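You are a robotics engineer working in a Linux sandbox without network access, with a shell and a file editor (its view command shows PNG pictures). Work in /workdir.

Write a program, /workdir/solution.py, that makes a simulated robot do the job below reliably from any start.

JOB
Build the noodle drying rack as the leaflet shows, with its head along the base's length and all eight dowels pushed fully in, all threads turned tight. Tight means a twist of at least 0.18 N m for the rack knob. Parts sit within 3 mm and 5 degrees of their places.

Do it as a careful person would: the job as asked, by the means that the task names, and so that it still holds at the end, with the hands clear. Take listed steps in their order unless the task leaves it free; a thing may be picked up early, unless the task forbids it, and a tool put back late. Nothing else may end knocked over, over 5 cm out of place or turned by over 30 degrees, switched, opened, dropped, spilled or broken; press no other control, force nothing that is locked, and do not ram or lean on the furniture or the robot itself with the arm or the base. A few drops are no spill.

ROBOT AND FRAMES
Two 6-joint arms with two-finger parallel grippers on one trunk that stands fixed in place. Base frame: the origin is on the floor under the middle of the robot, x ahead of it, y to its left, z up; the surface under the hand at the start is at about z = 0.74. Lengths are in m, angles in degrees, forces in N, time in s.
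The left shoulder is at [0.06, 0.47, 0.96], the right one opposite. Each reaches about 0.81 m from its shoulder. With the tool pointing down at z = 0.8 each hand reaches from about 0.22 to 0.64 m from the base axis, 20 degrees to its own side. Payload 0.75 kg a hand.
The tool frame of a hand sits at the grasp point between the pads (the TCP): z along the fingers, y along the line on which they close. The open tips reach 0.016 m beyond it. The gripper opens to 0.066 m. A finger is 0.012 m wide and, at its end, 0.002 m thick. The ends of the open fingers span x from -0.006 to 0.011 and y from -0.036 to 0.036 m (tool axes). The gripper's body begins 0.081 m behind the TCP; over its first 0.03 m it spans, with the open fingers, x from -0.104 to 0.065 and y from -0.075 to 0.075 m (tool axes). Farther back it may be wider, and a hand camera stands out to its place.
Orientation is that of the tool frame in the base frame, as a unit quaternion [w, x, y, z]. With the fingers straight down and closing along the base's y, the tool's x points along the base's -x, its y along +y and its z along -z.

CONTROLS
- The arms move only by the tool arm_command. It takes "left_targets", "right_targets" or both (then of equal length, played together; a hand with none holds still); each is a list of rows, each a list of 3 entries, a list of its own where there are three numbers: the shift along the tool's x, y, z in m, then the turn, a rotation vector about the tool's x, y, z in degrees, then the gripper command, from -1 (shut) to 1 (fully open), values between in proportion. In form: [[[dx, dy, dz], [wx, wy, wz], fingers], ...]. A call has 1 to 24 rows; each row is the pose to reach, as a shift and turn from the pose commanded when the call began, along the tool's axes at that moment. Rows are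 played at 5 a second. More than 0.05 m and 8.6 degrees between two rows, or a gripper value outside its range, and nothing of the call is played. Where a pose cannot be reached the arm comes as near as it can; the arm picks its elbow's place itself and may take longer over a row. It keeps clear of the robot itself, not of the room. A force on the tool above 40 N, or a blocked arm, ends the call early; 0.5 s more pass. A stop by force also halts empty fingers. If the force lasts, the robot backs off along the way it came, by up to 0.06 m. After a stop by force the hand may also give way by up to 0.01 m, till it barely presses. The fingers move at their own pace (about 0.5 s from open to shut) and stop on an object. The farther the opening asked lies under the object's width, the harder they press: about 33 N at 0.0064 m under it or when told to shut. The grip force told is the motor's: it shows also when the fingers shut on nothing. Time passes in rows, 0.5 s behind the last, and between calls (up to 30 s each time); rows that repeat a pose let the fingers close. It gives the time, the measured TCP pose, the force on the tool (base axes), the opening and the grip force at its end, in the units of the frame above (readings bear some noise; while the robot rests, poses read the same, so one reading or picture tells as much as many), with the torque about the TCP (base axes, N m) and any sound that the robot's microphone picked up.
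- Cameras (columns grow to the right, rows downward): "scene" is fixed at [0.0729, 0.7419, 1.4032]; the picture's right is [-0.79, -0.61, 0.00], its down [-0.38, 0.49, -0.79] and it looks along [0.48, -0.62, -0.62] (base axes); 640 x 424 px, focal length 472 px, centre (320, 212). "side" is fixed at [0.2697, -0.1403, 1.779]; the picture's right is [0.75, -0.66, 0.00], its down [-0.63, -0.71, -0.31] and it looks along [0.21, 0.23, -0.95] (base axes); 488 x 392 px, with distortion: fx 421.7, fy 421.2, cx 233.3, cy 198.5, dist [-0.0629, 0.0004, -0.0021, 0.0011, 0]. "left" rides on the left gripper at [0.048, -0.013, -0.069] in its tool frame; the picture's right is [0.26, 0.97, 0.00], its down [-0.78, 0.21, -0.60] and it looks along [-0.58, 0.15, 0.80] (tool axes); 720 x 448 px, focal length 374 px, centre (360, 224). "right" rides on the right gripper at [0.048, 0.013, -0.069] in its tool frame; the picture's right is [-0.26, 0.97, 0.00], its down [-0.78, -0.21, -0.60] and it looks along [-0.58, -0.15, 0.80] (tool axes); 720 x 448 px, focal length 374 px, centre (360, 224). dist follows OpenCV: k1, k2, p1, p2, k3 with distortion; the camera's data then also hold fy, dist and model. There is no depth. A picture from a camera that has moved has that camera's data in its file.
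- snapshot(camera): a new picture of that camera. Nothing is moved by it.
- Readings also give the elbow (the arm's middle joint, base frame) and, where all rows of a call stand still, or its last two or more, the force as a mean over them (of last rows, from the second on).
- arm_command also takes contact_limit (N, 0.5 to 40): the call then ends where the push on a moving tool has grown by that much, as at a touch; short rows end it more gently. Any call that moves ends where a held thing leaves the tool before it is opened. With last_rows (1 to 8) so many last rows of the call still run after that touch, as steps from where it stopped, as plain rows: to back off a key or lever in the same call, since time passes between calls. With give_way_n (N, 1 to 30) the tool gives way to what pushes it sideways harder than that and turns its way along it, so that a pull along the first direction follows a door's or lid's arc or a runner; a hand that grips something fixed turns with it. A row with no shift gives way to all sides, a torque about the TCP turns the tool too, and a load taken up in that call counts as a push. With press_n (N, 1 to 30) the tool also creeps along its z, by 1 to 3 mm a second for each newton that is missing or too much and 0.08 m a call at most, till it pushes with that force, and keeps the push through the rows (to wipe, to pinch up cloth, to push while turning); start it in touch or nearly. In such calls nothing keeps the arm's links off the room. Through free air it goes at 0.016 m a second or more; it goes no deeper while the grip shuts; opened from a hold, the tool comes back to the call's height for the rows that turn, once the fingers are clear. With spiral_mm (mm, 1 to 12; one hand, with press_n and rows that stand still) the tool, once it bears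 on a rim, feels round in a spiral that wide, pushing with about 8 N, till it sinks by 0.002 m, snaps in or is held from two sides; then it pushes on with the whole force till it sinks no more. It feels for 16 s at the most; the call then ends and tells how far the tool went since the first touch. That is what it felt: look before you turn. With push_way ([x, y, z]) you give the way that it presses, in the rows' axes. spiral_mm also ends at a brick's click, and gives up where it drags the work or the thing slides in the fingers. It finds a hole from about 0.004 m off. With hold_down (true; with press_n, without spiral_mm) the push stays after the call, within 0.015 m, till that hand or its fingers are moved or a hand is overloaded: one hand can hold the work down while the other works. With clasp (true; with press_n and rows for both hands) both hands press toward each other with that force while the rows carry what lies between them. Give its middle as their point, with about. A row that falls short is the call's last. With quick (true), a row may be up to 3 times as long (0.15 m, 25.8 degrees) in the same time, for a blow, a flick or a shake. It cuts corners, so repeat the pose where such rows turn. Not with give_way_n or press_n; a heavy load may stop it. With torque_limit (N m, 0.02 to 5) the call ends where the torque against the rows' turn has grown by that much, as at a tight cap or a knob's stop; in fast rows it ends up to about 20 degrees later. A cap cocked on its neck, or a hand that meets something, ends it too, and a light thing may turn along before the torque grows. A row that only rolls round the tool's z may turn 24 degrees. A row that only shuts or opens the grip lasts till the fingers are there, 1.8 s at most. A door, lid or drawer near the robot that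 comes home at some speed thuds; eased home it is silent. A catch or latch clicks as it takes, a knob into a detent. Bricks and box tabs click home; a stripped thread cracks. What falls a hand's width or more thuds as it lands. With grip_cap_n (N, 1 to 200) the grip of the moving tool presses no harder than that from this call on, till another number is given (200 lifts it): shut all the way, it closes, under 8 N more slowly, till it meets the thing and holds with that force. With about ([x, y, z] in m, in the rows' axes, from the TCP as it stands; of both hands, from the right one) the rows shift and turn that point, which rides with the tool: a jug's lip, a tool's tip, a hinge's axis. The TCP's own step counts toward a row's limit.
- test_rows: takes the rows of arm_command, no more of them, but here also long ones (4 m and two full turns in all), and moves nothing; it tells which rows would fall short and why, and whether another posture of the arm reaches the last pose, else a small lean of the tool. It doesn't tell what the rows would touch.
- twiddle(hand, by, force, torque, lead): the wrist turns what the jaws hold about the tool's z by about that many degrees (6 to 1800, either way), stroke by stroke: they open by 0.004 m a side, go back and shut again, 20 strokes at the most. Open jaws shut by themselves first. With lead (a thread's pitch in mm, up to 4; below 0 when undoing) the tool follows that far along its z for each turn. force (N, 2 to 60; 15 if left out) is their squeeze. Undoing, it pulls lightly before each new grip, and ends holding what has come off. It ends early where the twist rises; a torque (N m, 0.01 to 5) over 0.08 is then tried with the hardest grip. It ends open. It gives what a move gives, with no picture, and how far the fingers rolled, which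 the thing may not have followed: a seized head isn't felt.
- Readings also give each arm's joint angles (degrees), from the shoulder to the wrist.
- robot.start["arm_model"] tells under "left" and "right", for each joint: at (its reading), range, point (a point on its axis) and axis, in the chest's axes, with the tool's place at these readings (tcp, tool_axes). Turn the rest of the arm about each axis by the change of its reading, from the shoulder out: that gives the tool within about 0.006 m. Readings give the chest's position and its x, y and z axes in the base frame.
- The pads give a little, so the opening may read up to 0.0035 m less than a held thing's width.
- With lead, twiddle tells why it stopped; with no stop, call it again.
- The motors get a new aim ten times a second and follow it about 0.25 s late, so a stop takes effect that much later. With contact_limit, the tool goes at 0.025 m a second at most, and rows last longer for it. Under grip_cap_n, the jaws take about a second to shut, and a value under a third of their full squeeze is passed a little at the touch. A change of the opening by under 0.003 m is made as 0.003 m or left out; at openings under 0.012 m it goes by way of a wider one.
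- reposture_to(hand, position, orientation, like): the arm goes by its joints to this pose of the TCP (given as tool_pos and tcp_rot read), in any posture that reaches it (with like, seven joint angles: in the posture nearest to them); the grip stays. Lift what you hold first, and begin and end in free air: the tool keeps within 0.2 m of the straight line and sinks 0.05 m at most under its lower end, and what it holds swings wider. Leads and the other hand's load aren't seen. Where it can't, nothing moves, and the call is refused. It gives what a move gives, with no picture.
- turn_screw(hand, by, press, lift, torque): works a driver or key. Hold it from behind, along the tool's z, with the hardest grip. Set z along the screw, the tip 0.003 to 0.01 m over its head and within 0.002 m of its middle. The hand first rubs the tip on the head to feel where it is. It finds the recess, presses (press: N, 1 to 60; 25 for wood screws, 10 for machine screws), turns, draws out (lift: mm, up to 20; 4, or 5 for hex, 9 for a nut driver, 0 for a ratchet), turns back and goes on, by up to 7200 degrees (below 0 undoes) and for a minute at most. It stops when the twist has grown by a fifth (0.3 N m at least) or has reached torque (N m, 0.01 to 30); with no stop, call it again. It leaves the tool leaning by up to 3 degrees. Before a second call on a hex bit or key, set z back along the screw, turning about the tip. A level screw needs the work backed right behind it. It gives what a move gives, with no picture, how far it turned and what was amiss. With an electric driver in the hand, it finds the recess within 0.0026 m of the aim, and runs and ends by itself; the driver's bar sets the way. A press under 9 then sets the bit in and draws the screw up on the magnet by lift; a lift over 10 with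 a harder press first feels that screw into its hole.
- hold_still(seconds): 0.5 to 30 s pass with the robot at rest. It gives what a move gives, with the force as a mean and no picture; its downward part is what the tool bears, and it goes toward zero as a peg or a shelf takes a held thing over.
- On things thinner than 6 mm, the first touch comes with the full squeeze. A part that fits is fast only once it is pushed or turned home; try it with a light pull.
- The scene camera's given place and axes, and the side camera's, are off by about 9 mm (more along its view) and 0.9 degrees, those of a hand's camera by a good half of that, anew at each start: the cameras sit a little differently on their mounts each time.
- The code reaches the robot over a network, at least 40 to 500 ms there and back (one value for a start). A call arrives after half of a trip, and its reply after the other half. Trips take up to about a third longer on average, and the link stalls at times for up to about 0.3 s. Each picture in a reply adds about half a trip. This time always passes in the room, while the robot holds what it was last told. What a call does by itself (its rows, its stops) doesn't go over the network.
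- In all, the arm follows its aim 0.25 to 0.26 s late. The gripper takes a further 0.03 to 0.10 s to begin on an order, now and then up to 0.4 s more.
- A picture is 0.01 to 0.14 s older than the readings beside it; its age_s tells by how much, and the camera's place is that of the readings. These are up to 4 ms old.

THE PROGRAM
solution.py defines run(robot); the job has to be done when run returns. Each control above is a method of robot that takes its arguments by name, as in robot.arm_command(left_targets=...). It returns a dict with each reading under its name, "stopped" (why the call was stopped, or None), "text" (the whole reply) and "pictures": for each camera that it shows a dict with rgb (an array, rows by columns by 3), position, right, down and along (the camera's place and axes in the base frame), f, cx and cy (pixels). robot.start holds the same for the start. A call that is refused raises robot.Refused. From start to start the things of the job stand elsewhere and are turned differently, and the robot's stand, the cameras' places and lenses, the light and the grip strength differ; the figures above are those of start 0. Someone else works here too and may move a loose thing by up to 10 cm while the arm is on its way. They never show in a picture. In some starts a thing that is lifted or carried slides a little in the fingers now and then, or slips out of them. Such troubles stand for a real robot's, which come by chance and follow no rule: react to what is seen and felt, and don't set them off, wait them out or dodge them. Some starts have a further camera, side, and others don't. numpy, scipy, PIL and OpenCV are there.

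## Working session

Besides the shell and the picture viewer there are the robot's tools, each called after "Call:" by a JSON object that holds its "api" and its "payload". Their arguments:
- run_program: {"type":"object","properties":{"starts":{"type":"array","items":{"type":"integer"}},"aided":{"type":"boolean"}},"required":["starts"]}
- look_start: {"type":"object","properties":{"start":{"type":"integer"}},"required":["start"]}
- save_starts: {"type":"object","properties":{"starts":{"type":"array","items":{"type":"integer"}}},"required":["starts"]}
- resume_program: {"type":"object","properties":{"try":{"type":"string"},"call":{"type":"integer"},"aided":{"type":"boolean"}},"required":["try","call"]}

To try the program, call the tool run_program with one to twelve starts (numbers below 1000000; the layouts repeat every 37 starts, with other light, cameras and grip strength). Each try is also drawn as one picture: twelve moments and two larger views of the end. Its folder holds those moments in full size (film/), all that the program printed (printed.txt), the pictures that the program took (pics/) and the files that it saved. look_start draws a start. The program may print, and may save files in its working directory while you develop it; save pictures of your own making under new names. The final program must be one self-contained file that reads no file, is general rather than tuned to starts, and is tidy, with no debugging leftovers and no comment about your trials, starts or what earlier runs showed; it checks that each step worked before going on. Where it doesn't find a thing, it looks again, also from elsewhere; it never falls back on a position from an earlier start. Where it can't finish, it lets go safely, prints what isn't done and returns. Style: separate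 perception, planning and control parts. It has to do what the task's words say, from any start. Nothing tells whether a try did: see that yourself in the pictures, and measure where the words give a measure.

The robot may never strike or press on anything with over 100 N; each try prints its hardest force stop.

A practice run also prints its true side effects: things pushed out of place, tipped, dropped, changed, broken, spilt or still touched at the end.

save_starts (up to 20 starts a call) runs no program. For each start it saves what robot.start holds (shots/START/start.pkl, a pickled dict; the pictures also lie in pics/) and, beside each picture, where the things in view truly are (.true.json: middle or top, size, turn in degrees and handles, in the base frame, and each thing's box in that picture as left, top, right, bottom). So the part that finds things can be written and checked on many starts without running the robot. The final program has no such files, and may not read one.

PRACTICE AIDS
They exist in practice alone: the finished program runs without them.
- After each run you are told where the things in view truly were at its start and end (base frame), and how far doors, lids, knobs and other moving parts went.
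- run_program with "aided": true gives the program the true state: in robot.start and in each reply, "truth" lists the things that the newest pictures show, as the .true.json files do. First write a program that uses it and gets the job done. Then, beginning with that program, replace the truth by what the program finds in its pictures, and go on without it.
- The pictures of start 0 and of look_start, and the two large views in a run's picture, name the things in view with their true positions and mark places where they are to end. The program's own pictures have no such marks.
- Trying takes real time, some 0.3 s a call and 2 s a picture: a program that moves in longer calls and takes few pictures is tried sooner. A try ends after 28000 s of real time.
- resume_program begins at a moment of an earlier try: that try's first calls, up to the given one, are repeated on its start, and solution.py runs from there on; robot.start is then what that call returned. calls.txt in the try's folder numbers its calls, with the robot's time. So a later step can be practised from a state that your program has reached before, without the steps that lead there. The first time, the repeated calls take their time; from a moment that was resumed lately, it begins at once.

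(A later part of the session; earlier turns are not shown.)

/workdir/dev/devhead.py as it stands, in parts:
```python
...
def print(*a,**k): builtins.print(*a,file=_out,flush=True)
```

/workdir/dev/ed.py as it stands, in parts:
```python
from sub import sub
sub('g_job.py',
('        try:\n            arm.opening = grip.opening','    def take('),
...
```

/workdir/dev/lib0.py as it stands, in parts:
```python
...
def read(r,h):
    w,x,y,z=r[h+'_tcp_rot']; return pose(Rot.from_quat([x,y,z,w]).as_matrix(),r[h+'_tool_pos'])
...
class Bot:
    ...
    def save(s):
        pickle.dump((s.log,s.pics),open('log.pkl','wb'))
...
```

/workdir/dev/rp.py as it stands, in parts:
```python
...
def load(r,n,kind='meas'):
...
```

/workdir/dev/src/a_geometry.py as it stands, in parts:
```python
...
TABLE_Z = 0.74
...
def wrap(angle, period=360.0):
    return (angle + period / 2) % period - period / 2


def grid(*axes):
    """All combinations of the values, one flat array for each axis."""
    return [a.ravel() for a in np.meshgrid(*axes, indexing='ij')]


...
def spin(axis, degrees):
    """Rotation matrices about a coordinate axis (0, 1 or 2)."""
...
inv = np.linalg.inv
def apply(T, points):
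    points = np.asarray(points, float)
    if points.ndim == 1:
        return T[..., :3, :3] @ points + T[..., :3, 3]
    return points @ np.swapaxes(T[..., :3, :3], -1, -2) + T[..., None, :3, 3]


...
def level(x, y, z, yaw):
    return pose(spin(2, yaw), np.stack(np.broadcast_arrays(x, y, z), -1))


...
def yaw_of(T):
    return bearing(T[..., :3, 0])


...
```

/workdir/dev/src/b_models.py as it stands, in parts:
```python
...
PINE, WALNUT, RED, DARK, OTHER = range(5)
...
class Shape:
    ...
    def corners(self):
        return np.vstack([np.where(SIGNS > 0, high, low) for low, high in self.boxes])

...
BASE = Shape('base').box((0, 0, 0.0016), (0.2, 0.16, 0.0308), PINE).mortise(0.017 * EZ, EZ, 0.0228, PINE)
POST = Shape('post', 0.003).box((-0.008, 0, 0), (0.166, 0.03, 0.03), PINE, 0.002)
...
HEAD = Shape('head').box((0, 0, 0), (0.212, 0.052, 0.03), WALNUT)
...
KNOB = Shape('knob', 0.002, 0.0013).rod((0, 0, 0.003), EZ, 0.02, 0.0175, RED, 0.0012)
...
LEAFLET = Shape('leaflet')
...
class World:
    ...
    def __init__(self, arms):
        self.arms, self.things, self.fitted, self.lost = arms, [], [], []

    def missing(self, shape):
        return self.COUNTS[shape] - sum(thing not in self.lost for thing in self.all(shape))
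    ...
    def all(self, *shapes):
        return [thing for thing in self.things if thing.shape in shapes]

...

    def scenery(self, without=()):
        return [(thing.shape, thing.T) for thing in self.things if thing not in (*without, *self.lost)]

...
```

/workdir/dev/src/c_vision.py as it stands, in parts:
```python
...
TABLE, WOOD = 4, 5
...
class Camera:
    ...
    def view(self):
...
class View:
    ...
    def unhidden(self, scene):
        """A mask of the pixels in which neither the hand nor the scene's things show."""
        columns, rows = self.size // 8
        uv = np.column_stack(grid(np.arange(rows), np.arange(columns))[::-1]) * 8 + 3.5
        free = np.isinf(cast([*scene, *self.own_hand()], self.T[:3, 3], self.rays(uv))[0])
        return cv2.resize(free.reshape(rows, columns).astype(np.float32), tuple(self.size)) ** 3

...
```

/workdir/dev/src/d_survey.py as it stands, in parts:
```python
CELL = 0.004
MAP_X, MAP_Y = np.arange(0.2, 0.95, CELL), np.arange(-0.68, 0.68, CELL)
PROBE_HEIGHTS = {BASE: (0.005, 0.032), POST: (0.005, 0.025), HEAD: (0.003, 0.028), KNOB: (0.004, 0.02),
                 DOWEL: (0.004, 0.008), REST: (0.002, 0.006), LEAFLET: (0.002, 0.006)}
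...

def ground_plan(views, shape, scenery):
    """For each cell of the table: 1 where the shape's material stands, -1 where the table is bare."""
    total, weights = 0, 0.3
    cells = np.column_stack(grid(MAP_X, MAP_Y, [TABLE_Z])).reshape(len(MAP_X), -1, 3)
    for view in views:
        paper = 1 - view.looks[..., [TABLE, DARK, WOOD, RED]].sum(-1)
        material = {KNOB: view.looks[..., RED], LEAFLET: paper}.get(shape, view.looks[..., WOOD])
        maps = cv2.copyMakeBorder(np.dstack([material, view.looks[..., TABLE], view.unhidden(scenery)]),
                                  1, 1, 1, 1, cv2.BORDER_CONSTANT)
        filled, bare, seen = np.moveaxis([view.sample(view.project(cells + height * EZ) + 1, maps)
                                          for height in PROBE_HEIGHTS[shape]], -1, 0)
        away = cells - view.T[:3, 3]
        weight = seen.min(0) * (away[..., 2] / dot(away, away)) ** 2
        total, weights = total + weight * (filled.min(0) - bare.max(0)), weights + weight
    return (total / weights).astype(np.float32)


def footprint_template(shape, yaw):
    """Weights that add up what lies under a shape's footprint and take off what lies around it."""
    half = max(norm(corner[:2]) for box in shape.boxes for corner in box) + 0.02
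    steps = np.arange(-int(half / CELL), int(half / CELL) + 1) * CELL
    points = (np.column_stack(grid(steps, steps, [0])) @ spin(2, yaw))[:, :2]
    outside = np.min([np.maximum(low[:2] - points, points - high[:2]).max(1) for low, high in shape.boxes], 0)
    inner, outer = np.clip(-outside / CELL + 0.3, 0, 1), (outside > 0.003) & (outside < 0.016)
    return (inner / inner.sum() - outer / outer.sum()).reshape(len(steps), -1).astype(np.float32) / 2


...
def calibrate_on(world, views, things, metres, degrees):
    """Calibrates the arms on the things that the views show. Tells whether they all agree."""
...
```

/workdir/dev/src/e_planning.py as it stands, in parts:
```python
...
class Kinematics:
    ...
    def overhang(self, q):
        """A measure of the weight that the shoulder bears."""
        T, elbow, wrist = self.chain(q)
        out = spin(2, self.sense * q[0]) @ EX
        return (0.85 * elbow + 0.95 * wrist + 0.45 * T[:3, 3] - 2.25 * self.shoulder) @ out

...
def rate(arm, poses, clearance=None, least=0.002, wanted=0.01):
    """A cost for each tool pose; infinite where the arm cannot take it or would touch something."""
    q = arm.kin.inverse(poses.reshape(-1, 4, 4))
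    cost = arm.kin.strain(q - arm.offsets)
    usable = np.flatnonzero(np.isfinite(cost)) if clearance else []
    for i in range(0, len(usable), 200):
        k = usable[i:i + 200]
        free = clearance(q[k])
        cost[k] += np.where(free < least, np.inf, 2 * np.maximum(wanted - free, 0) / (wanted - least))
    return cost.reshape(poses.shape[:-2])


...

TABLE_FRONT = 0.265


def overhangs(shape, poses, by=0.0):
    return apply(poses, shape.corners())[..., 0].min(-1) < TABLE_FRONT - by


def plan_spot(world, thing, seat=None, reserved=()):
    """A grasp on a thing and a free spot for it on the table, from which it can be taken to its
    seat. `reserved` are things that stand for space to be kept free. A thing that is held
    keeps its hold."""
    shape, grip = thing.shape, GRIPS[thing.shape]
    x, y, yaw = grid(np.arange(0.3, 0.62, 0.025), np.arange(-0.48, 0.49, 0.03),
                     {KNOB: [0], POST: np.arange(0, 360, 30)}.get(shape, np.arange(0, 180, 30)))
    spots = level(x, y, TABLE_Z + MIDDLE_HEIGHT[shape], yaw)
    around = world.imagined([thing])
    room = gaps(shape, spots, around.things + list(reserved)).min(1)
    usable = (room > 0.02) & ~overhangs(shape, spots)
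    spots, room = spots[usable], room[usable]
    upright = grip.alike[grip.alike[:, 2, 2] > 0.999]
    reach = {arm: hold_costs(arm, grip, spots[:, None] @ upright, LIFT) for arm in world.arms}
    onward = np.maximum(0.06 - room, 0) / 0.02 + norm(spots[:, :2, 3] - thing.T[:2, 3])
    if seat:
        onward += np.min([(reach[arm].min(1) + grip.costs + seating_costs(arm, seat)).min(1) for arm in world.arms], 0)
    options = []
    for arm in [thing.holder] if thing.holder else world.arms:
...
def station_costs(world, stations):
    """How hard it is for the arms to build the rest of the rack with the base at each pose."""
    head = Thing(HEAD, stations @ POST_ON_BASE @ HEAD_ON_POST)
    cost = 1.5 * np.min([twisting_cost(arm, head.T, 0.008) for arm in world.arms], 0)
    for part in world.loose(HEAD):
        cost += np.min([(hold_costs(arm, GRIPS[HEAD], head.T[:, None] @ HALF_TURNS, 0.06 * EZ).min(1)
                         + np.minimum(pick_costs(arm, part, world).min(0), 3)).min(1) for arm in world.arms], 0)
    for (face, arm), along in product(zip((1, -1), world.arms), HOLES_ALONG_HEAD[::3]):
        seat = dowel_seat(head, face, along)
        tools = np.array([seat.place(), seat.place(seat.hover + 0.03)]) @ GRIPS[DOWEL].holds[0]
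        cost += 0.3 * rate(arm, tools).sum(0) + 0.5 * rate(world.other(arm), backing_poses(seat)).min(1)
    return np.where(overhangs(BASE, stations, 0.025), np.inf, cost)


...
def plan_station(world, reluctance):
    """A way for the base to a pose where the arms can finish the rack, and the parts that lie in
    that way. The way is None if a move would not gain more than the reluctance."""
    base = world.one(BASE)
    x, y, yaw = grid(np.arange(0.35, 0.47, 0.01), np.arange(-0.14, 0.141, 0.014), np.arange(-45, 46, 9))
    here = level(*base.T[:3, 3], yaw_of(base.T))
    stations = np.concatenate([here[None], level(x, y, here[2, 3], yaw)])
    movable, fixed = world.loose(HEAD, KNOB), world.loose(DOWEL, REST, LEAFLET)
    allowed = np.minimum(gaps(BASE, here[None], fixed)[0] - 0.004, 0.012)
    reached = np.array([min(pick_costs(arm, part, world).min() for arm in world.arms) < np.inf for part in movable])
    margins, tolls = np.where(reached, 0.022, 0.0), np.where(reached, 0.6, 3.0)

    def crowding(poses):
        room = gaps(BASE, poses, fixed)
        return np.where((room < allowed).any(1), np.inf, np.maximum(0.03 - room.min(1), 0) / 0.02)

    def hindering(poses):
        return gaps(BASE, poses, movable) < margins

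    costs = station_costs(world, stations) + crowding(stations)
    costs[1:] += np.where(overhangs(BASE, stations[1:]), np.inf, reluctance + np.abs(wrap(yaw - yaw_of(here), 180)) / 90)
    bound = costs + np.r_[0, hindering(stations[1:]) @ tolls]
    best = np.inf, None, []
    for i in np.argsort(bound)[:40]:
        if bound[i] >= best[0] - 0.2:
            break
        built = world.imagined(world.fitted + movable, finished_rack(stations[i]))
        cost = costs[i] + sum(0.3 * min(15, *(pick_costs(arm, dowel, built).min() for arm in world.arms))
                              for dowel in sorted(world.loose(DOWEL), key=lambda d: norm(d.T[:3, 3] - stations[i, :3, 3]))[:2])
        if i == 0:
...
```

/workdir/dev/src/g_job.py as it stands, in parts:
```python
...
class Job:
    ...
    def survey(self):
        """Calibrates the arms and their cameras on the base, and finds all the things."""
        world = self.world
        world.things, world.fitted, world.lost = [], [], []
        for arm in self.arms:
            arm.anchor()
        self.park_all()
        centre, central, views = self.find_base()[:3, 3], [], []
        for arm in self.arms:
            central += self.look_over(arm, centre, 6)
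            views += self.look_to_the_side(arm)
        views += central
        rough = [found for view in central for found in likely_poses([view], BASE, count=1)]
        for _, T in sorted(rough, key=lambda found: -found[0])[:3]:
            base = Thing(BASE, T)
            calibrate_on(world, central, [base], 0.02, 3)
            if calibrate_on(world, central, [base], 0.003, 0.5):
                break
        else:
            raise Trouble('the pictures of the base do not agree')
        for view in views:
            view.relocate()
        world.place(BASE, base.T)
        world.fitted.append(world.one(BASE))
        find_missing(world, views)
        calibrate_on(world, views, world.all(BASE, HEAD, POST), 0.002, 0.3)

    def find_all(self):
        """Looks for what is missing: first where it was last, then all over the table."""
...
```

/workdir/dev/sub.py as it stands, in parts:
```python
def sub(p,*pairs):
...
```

```bash
cd /workdir/runs; d=$(ls -d */ | tail -1); echo $d; cut -c1-220 $d/out.txt | head -40; ls $d | grep png; python - <<E
from PIL import Image
import glob
F=sorted(glob.glob('$d/leaf*.png'))
M=Image.new('RGB',(1440,896))
for i,f in enumerate(F): M.paste(Image.open(f),(720*(i%2),448*(i//2)))
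M.save('../v/m.jpg',quality=92)
E
```

```text
037_start21/
== 8 dowel 2 into the left side call 293 t=633.9 real 0
   [309] measure head 188/203x118/128 d=[-0.2  0.8 -0.1] 0.1deg
  SNAP ready [([0.404, -0.141, 0.955], -58.0, 0), ([0.286, -0.116, 0.953], -58.0, 9), ([0.404, -0.141, 0.757], 123.0, 0)] [-83.7]
  SNAP 3 closed 0.0 F -9 [([0.404, -0.14, 0.955], -58.0, 0), ([0.286, -0.116, 0.953], -58.0, 9), ([0.404, -0.141, 0.757], 123.0, 0)] [-82.9]
  SNAP 3 closed 2.6 F -13 [([0.404, -0.14, 0.955], -58.0, 0), ([0.285, -0.116, 0.953], -58.0, 9), ([0.404, -0.141, 0.757], 123.0, 0)] [-83.4]
  SNAP 3 closed 6.5 F -16 [([0.403, -0.141, 0.955], -58.0, 0), ([0.285, -0.117, 0.952], -58.0, 9), ([0.404, -0.141, 0.757], 123.0, 0)] [-82.9]
  SNAP 6 closed 7.7 F -20 [([0.404, -0.142, 0.955], -58.0, 0), ([0.286, -0.118, 0.953], -58.0, 9), ([0.404, -0.141, 0.757], 123.0, 0)] [-82.9]
  SNAP 6 closed 8.1 F -13 [([0.403, -0.143, 0.955], -58.0, 1), ([0.285, -0.119, 0.953], -58.0, 8), ([0.404, -0.141, 0.757], 123.0, 0)] [-82.9]
  SNAP 9 closed 8.3 F -20 [([0.403, -0.143, 0.955], -58.0, 1), ([0.286, -0.119, 0.953], -59.0, 8), ([0.404, -0.141, 0.757], 123.0, 0)] [-82.4]
  SNAP 12 closed 8.5 F -20 [([0.403, -0.143, 0.955], -58.0, 1), ([0.286, -0.119, 0.953], -59.0, 8), ([0.404, -0.141, 0.757], 123.0, 0)] [-82.4]
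  SNAP 15 closed 8.3 F -20 [([0.403, -0.143, 0.955], -58.0, 1), ([0.286, -0.119, 0.953], -59.0, 8), ([0.404, -0.141, 0.757], 123.0, 0)] [-82.4]
  SNAP 18 closed 8.4 F -26 [([0.403, -0.143, 0.955], -58.0, 1), ([0.286, -0.119, 0.953], -59.0, 8), ([0.404, -0.141, 0.757], 123.0, 0)] [-82.4]
  SNAP 21 closed 8.6 F -30 [([0.403, -0.143, 0.955], -58.0, 1), ([0.286, -0.119, 0.952], -59.0, 8), ([0.404, -0.141, 0.757], 123.0, 0)] [-82.4]
  SNAP 24 closed 8.7 F -21 [([0.402, -0.144, 0.955], -58.0, 1), ([0.285, -0.12, 0.952], -59.0, 8), ([0.404, -0.141, 0.757], 123.0, 0)] [-82.4]
  SNAP 27 closed 8.7 F -34 [([0.402, -0.144, 0.955], -58.0, 1), ([0.285, -0.12, 0.952], -59.0, 8), ([0.404, -0.141, 0.757], 123.0, 0)] [-82.4]
   [347] STOP a move was stopped: stopped in row 3 (left hand): the force on the tool passed its limit at 40 N (the readings are from after the stop); the commanded pose is now the measured one
a move was stopped: stopped in row 3 (left hand): the force on the tool passed its limit at 40 N (the readings are from after the stop); the commanded pose is now the measured one
  SNAP let go [([0.404, -0.141, 0.955], -57.0, 0), ([0.285, -0.118, 0.953], -58.0, 8), ([0.404, -0.141, 0.757], 123.0, 0)] [-84.1]
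Traceback (most recent call last):
  File "solution.py", line 2358, in run
    try: J.run()
         ~~~~~^^
  File "solution.py", line 2224, in run
    step()
    ~~~~^^
  File "solution.py", line 2204, in <lambda>
    yield seat.name, lambda: self.fit_dowel(seat, seats)
                             ~~~~~~~~~~~~~~^^^^^^^^^^^^^
  File "solution.py", line 2405, in exp
    raise RuntimeError('end')
RuntimeError: end

film.png
leaf_-0.1.png
leaf_-0.16.png
leaf_0.03.png
leaf_0.1.png
ready.png
```

View /workdir/v/m.jpg

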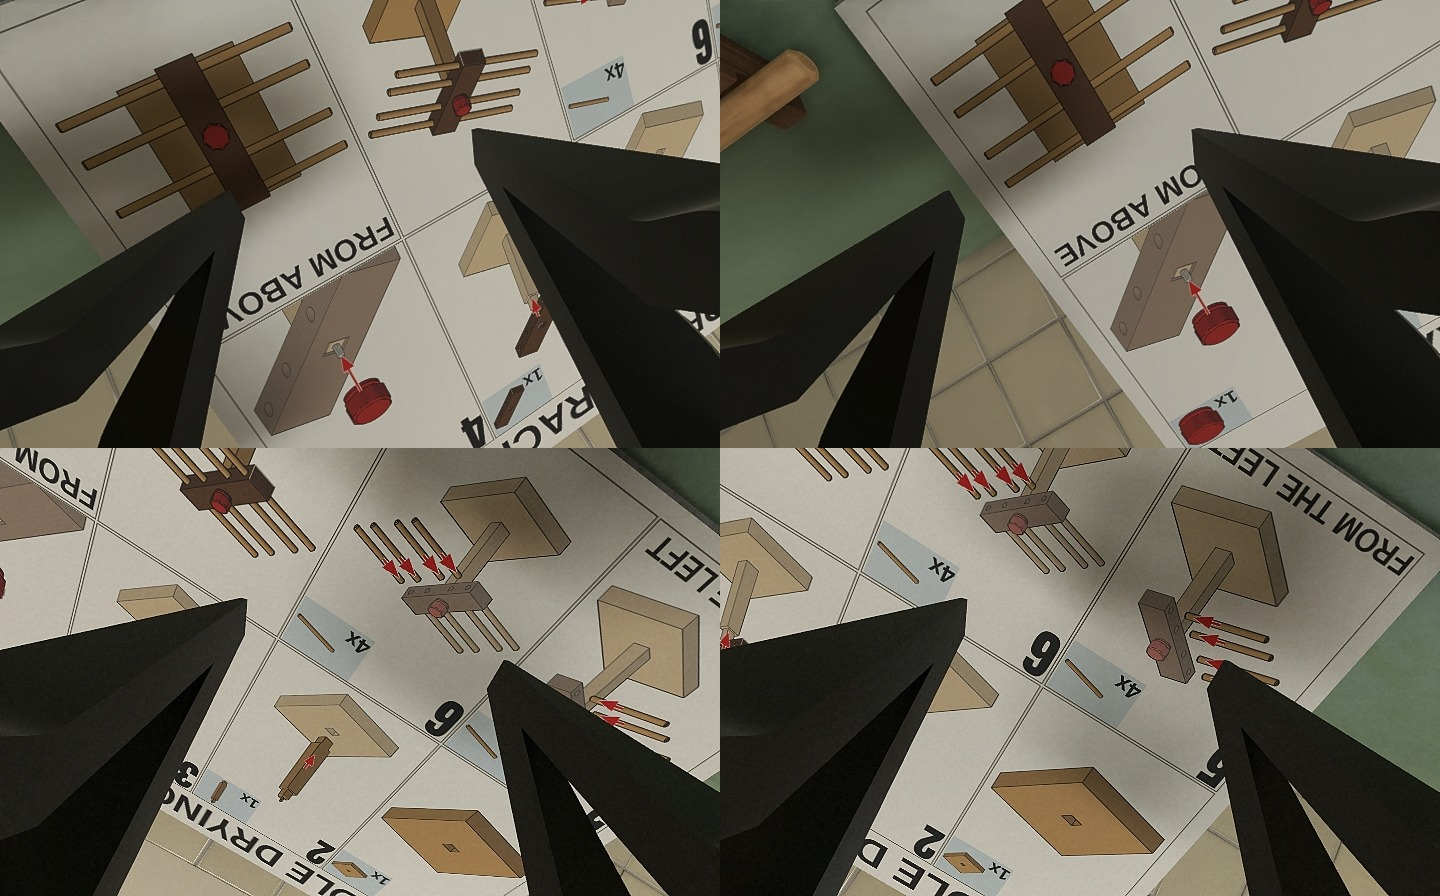

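```bash
cd /workdir/dev; export OMP_NUM_THREADS=1; cat > t29.py <<'E'
from rp import *
for d in sorted(sum((glob.glob(f'/workdir/runs/{int(r):03d}_start*') for r in sys.argv[1:]),[])):
    st0,LOG=pickle.load(open(d+'/log.pkl','rb')); last={}; worst=[]
    for i,(name,a,rep) in enumerate(LOG):
        if name!='snapshot' or 'truth' not in rep: continue
        T=rep['truth']; h=[x for x in T if x['name']=='rack head' and x['centre'][2]>.9]
        if not h: continue
        R=spin(2,h[0]['yaw'])
        for x in T:
            if x['name']=='dowel' and abs(x['centre'][2]-.953)<.005:
                p=1000*(np.array(x['centre'])-h[0]['centre'])@R
                if abs(p[0])<100: last.setdefault((int(np.sign(p[0])),int(round(p[1]/45))),[]).append(round(abs(p[0]),1))
    print(d[-11:],[(np.round(np.median(v[:2]),1).item(),np.round(np.median(v[-3:]),1).item()) for k,v in last.items()])
E
python t29.py 32 33
```

```text
/032_start1 [(83.0, 82.1), (82.3, 82.3), (82.5, 82.5), (84.2, 82.9), (83.4, 84.1), (83.5, 84.2), (83.3, 83.3), (84.2, 84.2)]
032_start10 [(82.7, 83.0), (82.9, 82.4), (82.7, 82.7), (84.1, 83.2), (83.9, 83.2), (83.2, 83.2), (83.4, 83.7), (84.0, 84.0)]
032_start11 [(83.6, 82.9), (82.5, 82.5), (82.9, 82.9), (83.9, 83.9), (84.2, 83.6), (83.7, 83.2), (83.5, 83.5), (83.4, 83.4)]
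032_start12 [(83.5, 84.0), (83.0, 83.0), (83.0, 83.0), (83.5, 83.0), (83.0, 83.0), (83.0, 83.0), (83.0, 83.0), (83.6, 83.6)]
032_start13 [(82.3, 82.5), (83.0, 82.6), (82.9, 82.5), (82.1, 83.0), (83.0, 84.3), (83.4, 83.8), (83.5, 83.5), (83.0, 83.0)]
032_start14 [(83.2, 82.4), (83.0, 82.4), (83.9, 83.5), (83.2, 83.5), (84.7, 84.7), (83.6, 83.7), (83.4, 83.4), (82.9, 82.9)]
/032_start4 [(83.2, 83.0), (83.2, 83.0), (82.4, 82.4), (83.5, 82.4), (82.6, 83.9), (83.2, 83.4), (84.2, 84.2), (83.2, 83.2)]
/032_start5 [(82.8, 82.8), (82.4, 82.9), (82.7, 82.3), (82.2, 82.3), (83.1, 83.3), (83.2, 83.2), (83.3, 83.3), (83.7, 83.7)]
/032_start6 [(84.4, 83.0), (83.0, 83.7), (84.1, 83.0), (83.3, 84.1), (83.6, 83.1), (82.4, 82.4), (82.8, 82.8), (82.5, 82.5)]
/032_start7 []
/032_start8 [(82.5, 83.4), (82.8, 83.8), (83.2, 83.4), (82.6, 83.7), (82.5, 82.4), (82.2, 83.1), (82.7, 82.7), (82.1, 82.1)]
/032_start9 []
033_start15 [(83.7, 83.3), (82.9, 83.1), (82.6, 83.3), (82.6, 83.6), (82.8, 83.1), (83.3, 83.3), (83.1, 83.1), (84.3, 84.3)]
033_start16 [(83.7, 83.1), (83.6, 82.6), (83.2, 83.5), (83.7, 83.3), (82.8, 84.3), (83.5, 83.2), (83.2, 83.2), (81.8, 81.8)]
033_start17 []
033_start18 [(83.5, 82.9), (83.7, 83.0), (83.7, 83.9), (83.4, 84.1), (84.0, 83.6), (83.0, 83.0), (82.5, 82.5), (82.9, 82.9)]
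033_start19 [(82.5, 82.5), (82.8, 83.4), (83.3, 83.6), (83.6, 83.5), (84.1, 83.5), (83.3, 83.6), (83.4, 83.4)]
033_start20 [(83.2, 83.1), (82.4, 83.3), (82.7, 82.9), (83.1, 83.3), (83.1, 83.3), (83.1, 83.1), (83.1, 83.1), (83.8, 83.8)]
033_start21 [(83.7, 84.1), (83.6, 83.6), (82.9, 82.8), (82.3, 82.6), (82.8, 82.6), (82.9, 82.8), (82.8, 82.8), (83.3, 83.3)]
033_start22 [(84.0, 84.6), (83.8, 83.6), (84.1, 83.2), (83.6, 83.0), (83.0, 82.8), (83.2, 82.6), (83.6, 83.6), (83.4, 83.4)]
033_start23 [(83.6, 83.8), (84.0, 84.5), (83.1, 83.3), (82.8, 84.1), (82.4, 82.6), (83.1, 83.3), (83.3, 83.3), (81.9, 81.9)]
033_start24 []
/033_start7 [(84.0, 81.8), (83.5, 82.6), (82.9, 82.5), (83.3, 83.0), (83.6, 83.9), (83.8, 83.8), (83.2, 83.2), (84.3, 84.3)]
/033_start9 [(83.0, 83.0), (83.4, 82.8), (83.6, 83.3), (83.1, 83.1), (83.1, 83.1), (84.3, 84.3), (82.8, 82.8), (83.5, 83.5)]
```

```bash
cd /workdir/dev; export OMP_NUM_THREADS=1; cat > t30.py <<'E'
from rp import *
for d in sorted(sum((glob.glob(f'/workdir/runs/{int(r):03d}_start*') for r in sys.argv[1:]),[])):
    st0,LOG=pickle.load(open(d+'/log.pkl','rb'))
    for i,(name,a,rep) in enumerate(LOG):
        if rep.get('stopped') and 'left the tool' in rep['stopped']:
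            s='left' if 'left_targets' in a else 'right'; print(d[-11:],rep['stopped'][:30])
            for j in range(i-3,i+2):
                n,a,r=LOG[j]
                if s+'_tool_pos' in r: print('   ',j+1,n[:5],len(a.get(s+'_targets',[])),r['t'],r[s+'_tool_pos'],r[s+'_finger_gap'],r[s+'_grip_force'],r[s+'_contact_force'])
E
python t30.py 32 33; grep -h "measure.*\(post\|head\|knob\|dowel\) [0-9/x]* d=.*relerr" ../runs/03[23]*/out.txt | wc -l;  python - <<'E'
import glob,re
for f in sorted(glob.glob('/workdir/runs/03[23]_start*/out.txt')):
    L=open(f).read().split('\n'); out=[]
    for a,b in zip(L,L[1:]):
        if 'present' in b and 'measure' in a:
            m=re.findall(r'(\w+) [\d/x]+ d=\[([^\]]*)\] ([\d.]+)deg',a)[1]; d=[float(x) for x in m[1].split()]
            if sum(x*x for x in d)**.5>4.5 or float(m[2])>5: out.append((m[0],d,m[2]))
    print(f[14:25],out)
E
```

```text
032_start11 stopped in row 6 (right hand):
    151 arm_c 10 364.2 [0.3987, -0.4236, 0.7631] 0.0654 0.1 [-1.7, 0.3, -0.9]
    152 arm_c 5 365.9 [0.398, -0.4242, 0.7625] 0.0654 0.0 [-2.2, -0.3, -0.1]
    153 arm_c 3 367.3 [0.398, -0.4241, 0.7625] 0.0514 33.4 [-1.7, 0.9, -0.2]
    154 arm_c 10 369.6 [0.3985, -0.426, 0.8198] 0.0 16.9 [1.9, 0.1, 1.2]
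    155 repos 0 370.5 [0.3985, -0.426, 0.8197] 0.0 16.8 [-1.4, -0.4, -0.9]
033_start17 stopped in row 4 (right hand):
    107 arm_c 11 237.4 [0.4282, -0.0587, 0.8443] 0.0296 27.7 [5.2, 2.3, 0.0]
    108 arm_c 11 240.1 [0.3824, -0.0658, 0.8417] 0.0304 27.8 [4.7, 3.3, 0.4]
    109 arm_c 13 243.5 [0.3588, -0.0732, 0.8394] 0.032 27.5 [2.3, 2.8, 0.0]
    110 arm_c 15 245.3 [0.3502, -0.0703, 0.8455] 0.0 20.3 [1.0, 1.2, 2.0]
    111 repos 0 246.1 [0.35, -0.0706, 0.8446] 0.0 20.2 [-2.1, -2.1, -1.5]
033_start17 stopped in row 5 (right hand):
    159 arm_c 3 344.0 [0.3472, -0.3259, 0.7614] 0.0515 27.7 [1.2, 0.8, 0.5]
    160 arm_c 9 346.4 [0.3471, -0.3268, 0.8214] 0.0515 28.3 [-2.7, -1.5, -6.2]
    161 arm_c 22 348.5 [0.4057, -0.2555, 0.9129] 0.0 21.9 [1.4, 1.4, 1.4]
    162 repos 0 349.2 [0.4059, -0.2558, 0.913] 0.0 21.8 [-0.2, -0.5, -1.4]
033_start21 stopped in row 6 (right hand):
    142 arm_c 9 317.9 [0.3818, -0.3915, 0.7611] 0.0657 0.1 [-0.5, -0.8, 0.2]
    144 arm_c 3 319.7 [0.3822, -0.3912, 0.761] 0.0514 32.7 [1.9, -0.2, 2.0]
    145 arm_c 10 322.0 [0.382, -0.3909, 0.8146] 0.0 17.1 [-3.0, -1.5, -0.4]
    146 repos 0 322.8 [0.3821, -0.3907, 0.8147] 0.0 16.6 [1.9, 1.0, 0.4]
033_start23 stopped in row 7 (left hand): 
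    111 arm_c 3 263.8 [0.536, 0.065, 0.8363] 0.0294 22.1 [-1.9, 3.7, 1.1]
    112 arm_c 11 266.7 [0.5021, 0.0698, 0.8399] 0.0309 22.2 [6.4, -2.1, -2.0]
    113 arm_c 11 269.6 [0.4615, 0.067, 0.8412] 0.0317 21.6 [3.9, -0.3, 0.3]
    114 arm_c 11 272.1 [0.4174, 0.0585, 0.8417] 0.0 17.5 [0.8, 0.2, 1.0]
    115 repos 0 273.1 [0.4171, 0.0586, 0.8413] 0.0 17.4 [-2.2, 1.0, -2.1]
/033_start7 stopped in row 3 (right hand):
    106 arm_c 11 241.5 [0.4418, 0.009, 0.8463] 0.0299 33.0 [5.4, 5.5, 0.6]
    107 arm_c 11 244.3 [0.4297, -0.0254, 0.8437] 0.0302 33.3 [4.7, 7.1, -0.2]
    108 arm_c 11 247.0 [0.4144, -0.0594, 0.842] 0.0299 33.3 [3.0, 6.0, 0.5]
    109 arm_c 11 248.6 [0.4134, -0.0758, 0.8436] 0.0 24.4 [-0.2, 0.5, -0.5]
    110 repos 0 249.3 [0.414, -0.0774, 0.8426] 0.0 23.9 [-1.1, -1.4, -1.3]
420
032_start1/ [('head', [-0.8, -0.6, -5.4], '0.5')]
032_start10 []
032_start11 [('head', [-1.2, -0.4, -4.9], '0.2')]
032_start12 []
032_start13 []
032_start14 [('dowel', [0.6, 4.1, -3.0], '0.2')]
032_start4/ []
032_start5/ []
032_start6/ [('head', [-0.9, -0.1, -9.1], '0.3')]
032_start7/ []
032_start8/ []
032_start9/ []
033_start15 []
033_start16 [('dowel', [-0.8, 2.9, -4.7], '1.0')]
033_start17 []
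033_start18 [('dowel', [2.8, -4.2, -1.1], '0.5')]
033_start19 [('post', [3.7, -1.9, -6.3], '4.2'), ('dowel', [-0.2, -4.0, -2.5], '0.4')]
033_start20 []
033_start21 []
033_start22 [('dowel', [-1.0, 4.1, -1.7], '2.7')]
033_start23 [('head', [1.4, 1.7, -5.3], '0.9'), ('dowel', [-2.3, 4.5, -1.6], '0.6'), ('dowel', [-2.3, 3.8, -1.9], '0.4')]
033_start24 []
033_start7/ []
033_start9/ []
```

```bash
cd /workdir/dev; cat sub.py; python - <<'E'
from sub import sub
sub('d_survey.py' if 'def ground_plan' in open('src/d_survey.py').read() else 'c_vision.py',
"MAP_X, MAP_Y = np.arange(0.2, 0.95, CELL)","MAP_X, MAP_Y = np.arange(0.16, 0.95, CELL)",
'''    """For each cell of the table: 1 where the shape's material stands, -1 where the table is bare."""
''','''    """For each cell of the table: 1 where the shape's material stands, -1 where the table is bare.
    Without a shape, all that is not table counts."""
''',
'''        paper = 1 - view.looks[..., [TABLE, DARK, WOOD, RED]].sum(-1)
        material = {KNOB: view.looks[..., RED], LEAFLET: paper}.get(shape, view.looks[..., WOOD])
        maps = cv2.copyMakeBorder(np.dstack([material, view.looks[..., TABLE], view.unhidden(scenery)]),
                                  1, 1, 1, 1, cv2.BORDER_CONSTANT)
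''','''        table, dark, wood, red = np.moveaxis(view.looks[..., [TABLE, DARK, WOOD, RED]], -1, 0)
        material = {KNOB: red, LEAFLET: 1 - table - dark - wood - red, None: 1 - table}.get(shape, wood)
        maps = cv2.copyMakeBorder(np.dstack([material, table, view.unhidden(scenery)]), 1, 1, 1, 1, cv2.BORDER_CONSTANT)
''',
"for height in PROBE_HEIGHTS[shape]], -1, 0)","for height in PROBE_HEIGHTS.get(shape, [0])], -1, 0)",
'''def footprint_template(''','''def table_front(views, scenery):
    """The table's near edge, as a pose whose x axis points onto the table."""
    columns = np.flatnonzero(np.abs(MAP_Y) < 0.45)
    off_table = ground_plan(views, None, scenery).cumsum(0)
    x, yaw = grid(np.arange(0.19, 0.42, CELL), np.arange(-3, 3.1, 0.5))
    rows = np.searchsorted(MAP_X, x[:, None] - np.radians(yaw)[:, None] * MAP_Y[columns])
    best = off_table[rows, columns].sum(1).argmax()
    return level(x[best] + CELL, 0, TABLE_Z, yaw[best])


def footprint_template(''')
sub('b_models.py',"        self.arms, self.things, self.fitted, self.lost = arms, [], [], []\n","        self.arms, self.things, self.fitted, self.lost = arms, [], [], []\n        self.front = None\n",
'''    def scenery(self''','''    def overhang(self, shape, poses):
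        """How far a shape at each pose sticks out over the table's near edge."""
        return -apply(inv(self.front) @ poses, shape.corners())[..., 0].min(-1)

    def scenery(self''')
sub('e_planning.py','''TABLE_FRONT = 0.265


def overhangs(shape, poses, by=0.0):
    return apply(poses, shape.corners())[..., 0].min(-1) < TABLE_FRONT - by


''','',
"(room > 0.02) & ~overhangs(shape, spots)","(room > 0.02) & (world.overhang(shape, spots) < -0.01)",
"    return np.where(overhangs(BASE, stations, 0.025), np.inf, cost)","    return cost",
"np.arange(0.35, 0.47, 0.01)","np.arange(0.35, 0.5, 0.01)",
'''        return np.where((room < allowed).any(1), np.inf, np.maximum''','''        blocked = (room < allowed).any(1) | (world.overhang(BASE, poses) > 0.012)
        return np.where(blocked, np.inf, np.maximum''',
'''    costs[1:] += np.where(overhangs(BASE, stations[1:]), np.inf, reluctance + np.abs(wrap(yaw - yaw_of(here), 180)) / 90)
''','''    costs[1:] += reluctance + np.abs(wrap(yaw - yaw_of(here), 180)) / 90
    costs[1:][world.overhang(BASE, stations[1:]) > -0.005] = np.inf
''')
sub('g_job.py','''        calibrate_on(world, views, world.all(BASE, HEAD, POST), 0.002, 0.3)
''','''        calibrate_on(world, views, world.all(BASE, HEAD, POST), 0.002, 0.3)
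        world.front = table_front(views, world.scenery())
''')
E
cat > t28.py <<'E'
from rp import *
F={}
for d in sorted(glob.glob('/workdir/runs/03[23]_start*')):
    r=d[-20:].split('/')[-1].replace('_start',':'); n=min(int(f.split('_')[-1][:-4]) for f in glob.glob(d+'/find_*.pkl'))
    W,V,_,_=load(r,n,'find')
    for v,(k,T) in zip(V,pickle.load(open(f'{d}/find_{n}.pkl','rb'))[1]): v.T=T
    T=F[int(r.split(':')[1])]=table_front(V,W.scenery()); print(r,round(T[0,3],3),yaw_of(T).round(1),end=' | ')
pickle.dump(F,open('fronts.pkl','wb'))
E
export OMP_NUM_THREADS=1; python t28.py
```

```text
def sub(p,*pairs):
    p='/workdir/dev/src/'+p; s=open(p).read()
    for a,b in zip(pairs[::2],pairs[1::2]):
        if isinstance(a,tuple):
            i=s.index(a[0]); j=s.index(a[1],i) if a[1] else len(s); s=s[:i]+b+s[j:]
        else:
            assert s.count(a)==1,(a,s.count(a)); s=s.replace(a,b)
    open(p,'w').write(s)
032:1 0.27 -1.5 | 032:10 0.266 -1.0 | 032:11 0.27 -1.0 | 032:12 0.274 -0.5 | 032:13 0.23 0.0 | 032:14 0.278 0.0 | 032:4 0.218 0.0 | 032:5 0.262 -1.0 | 032:6 0.226 0.0 | 032:7 0.222 0.0 | 032:8 0.23 -0.5 | 032:9 0.278 -0.5 | 033:15 0.322 0.5 | 033:16 0.282 -1.0 | 033:17 0.23 -1.0 | 033:18 0.238 0.5 | 033:19 0.238 2.5 | 033:20 0.234 -0.5 | 033:21 0.278 -0.5 | 033:22 0.234 -0.5 | 033:23 0.234 1.0 | 033:24 0.23 0.0 | 033:7 0.222 0.0 | 033:9 0.278 0.0 | 
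```

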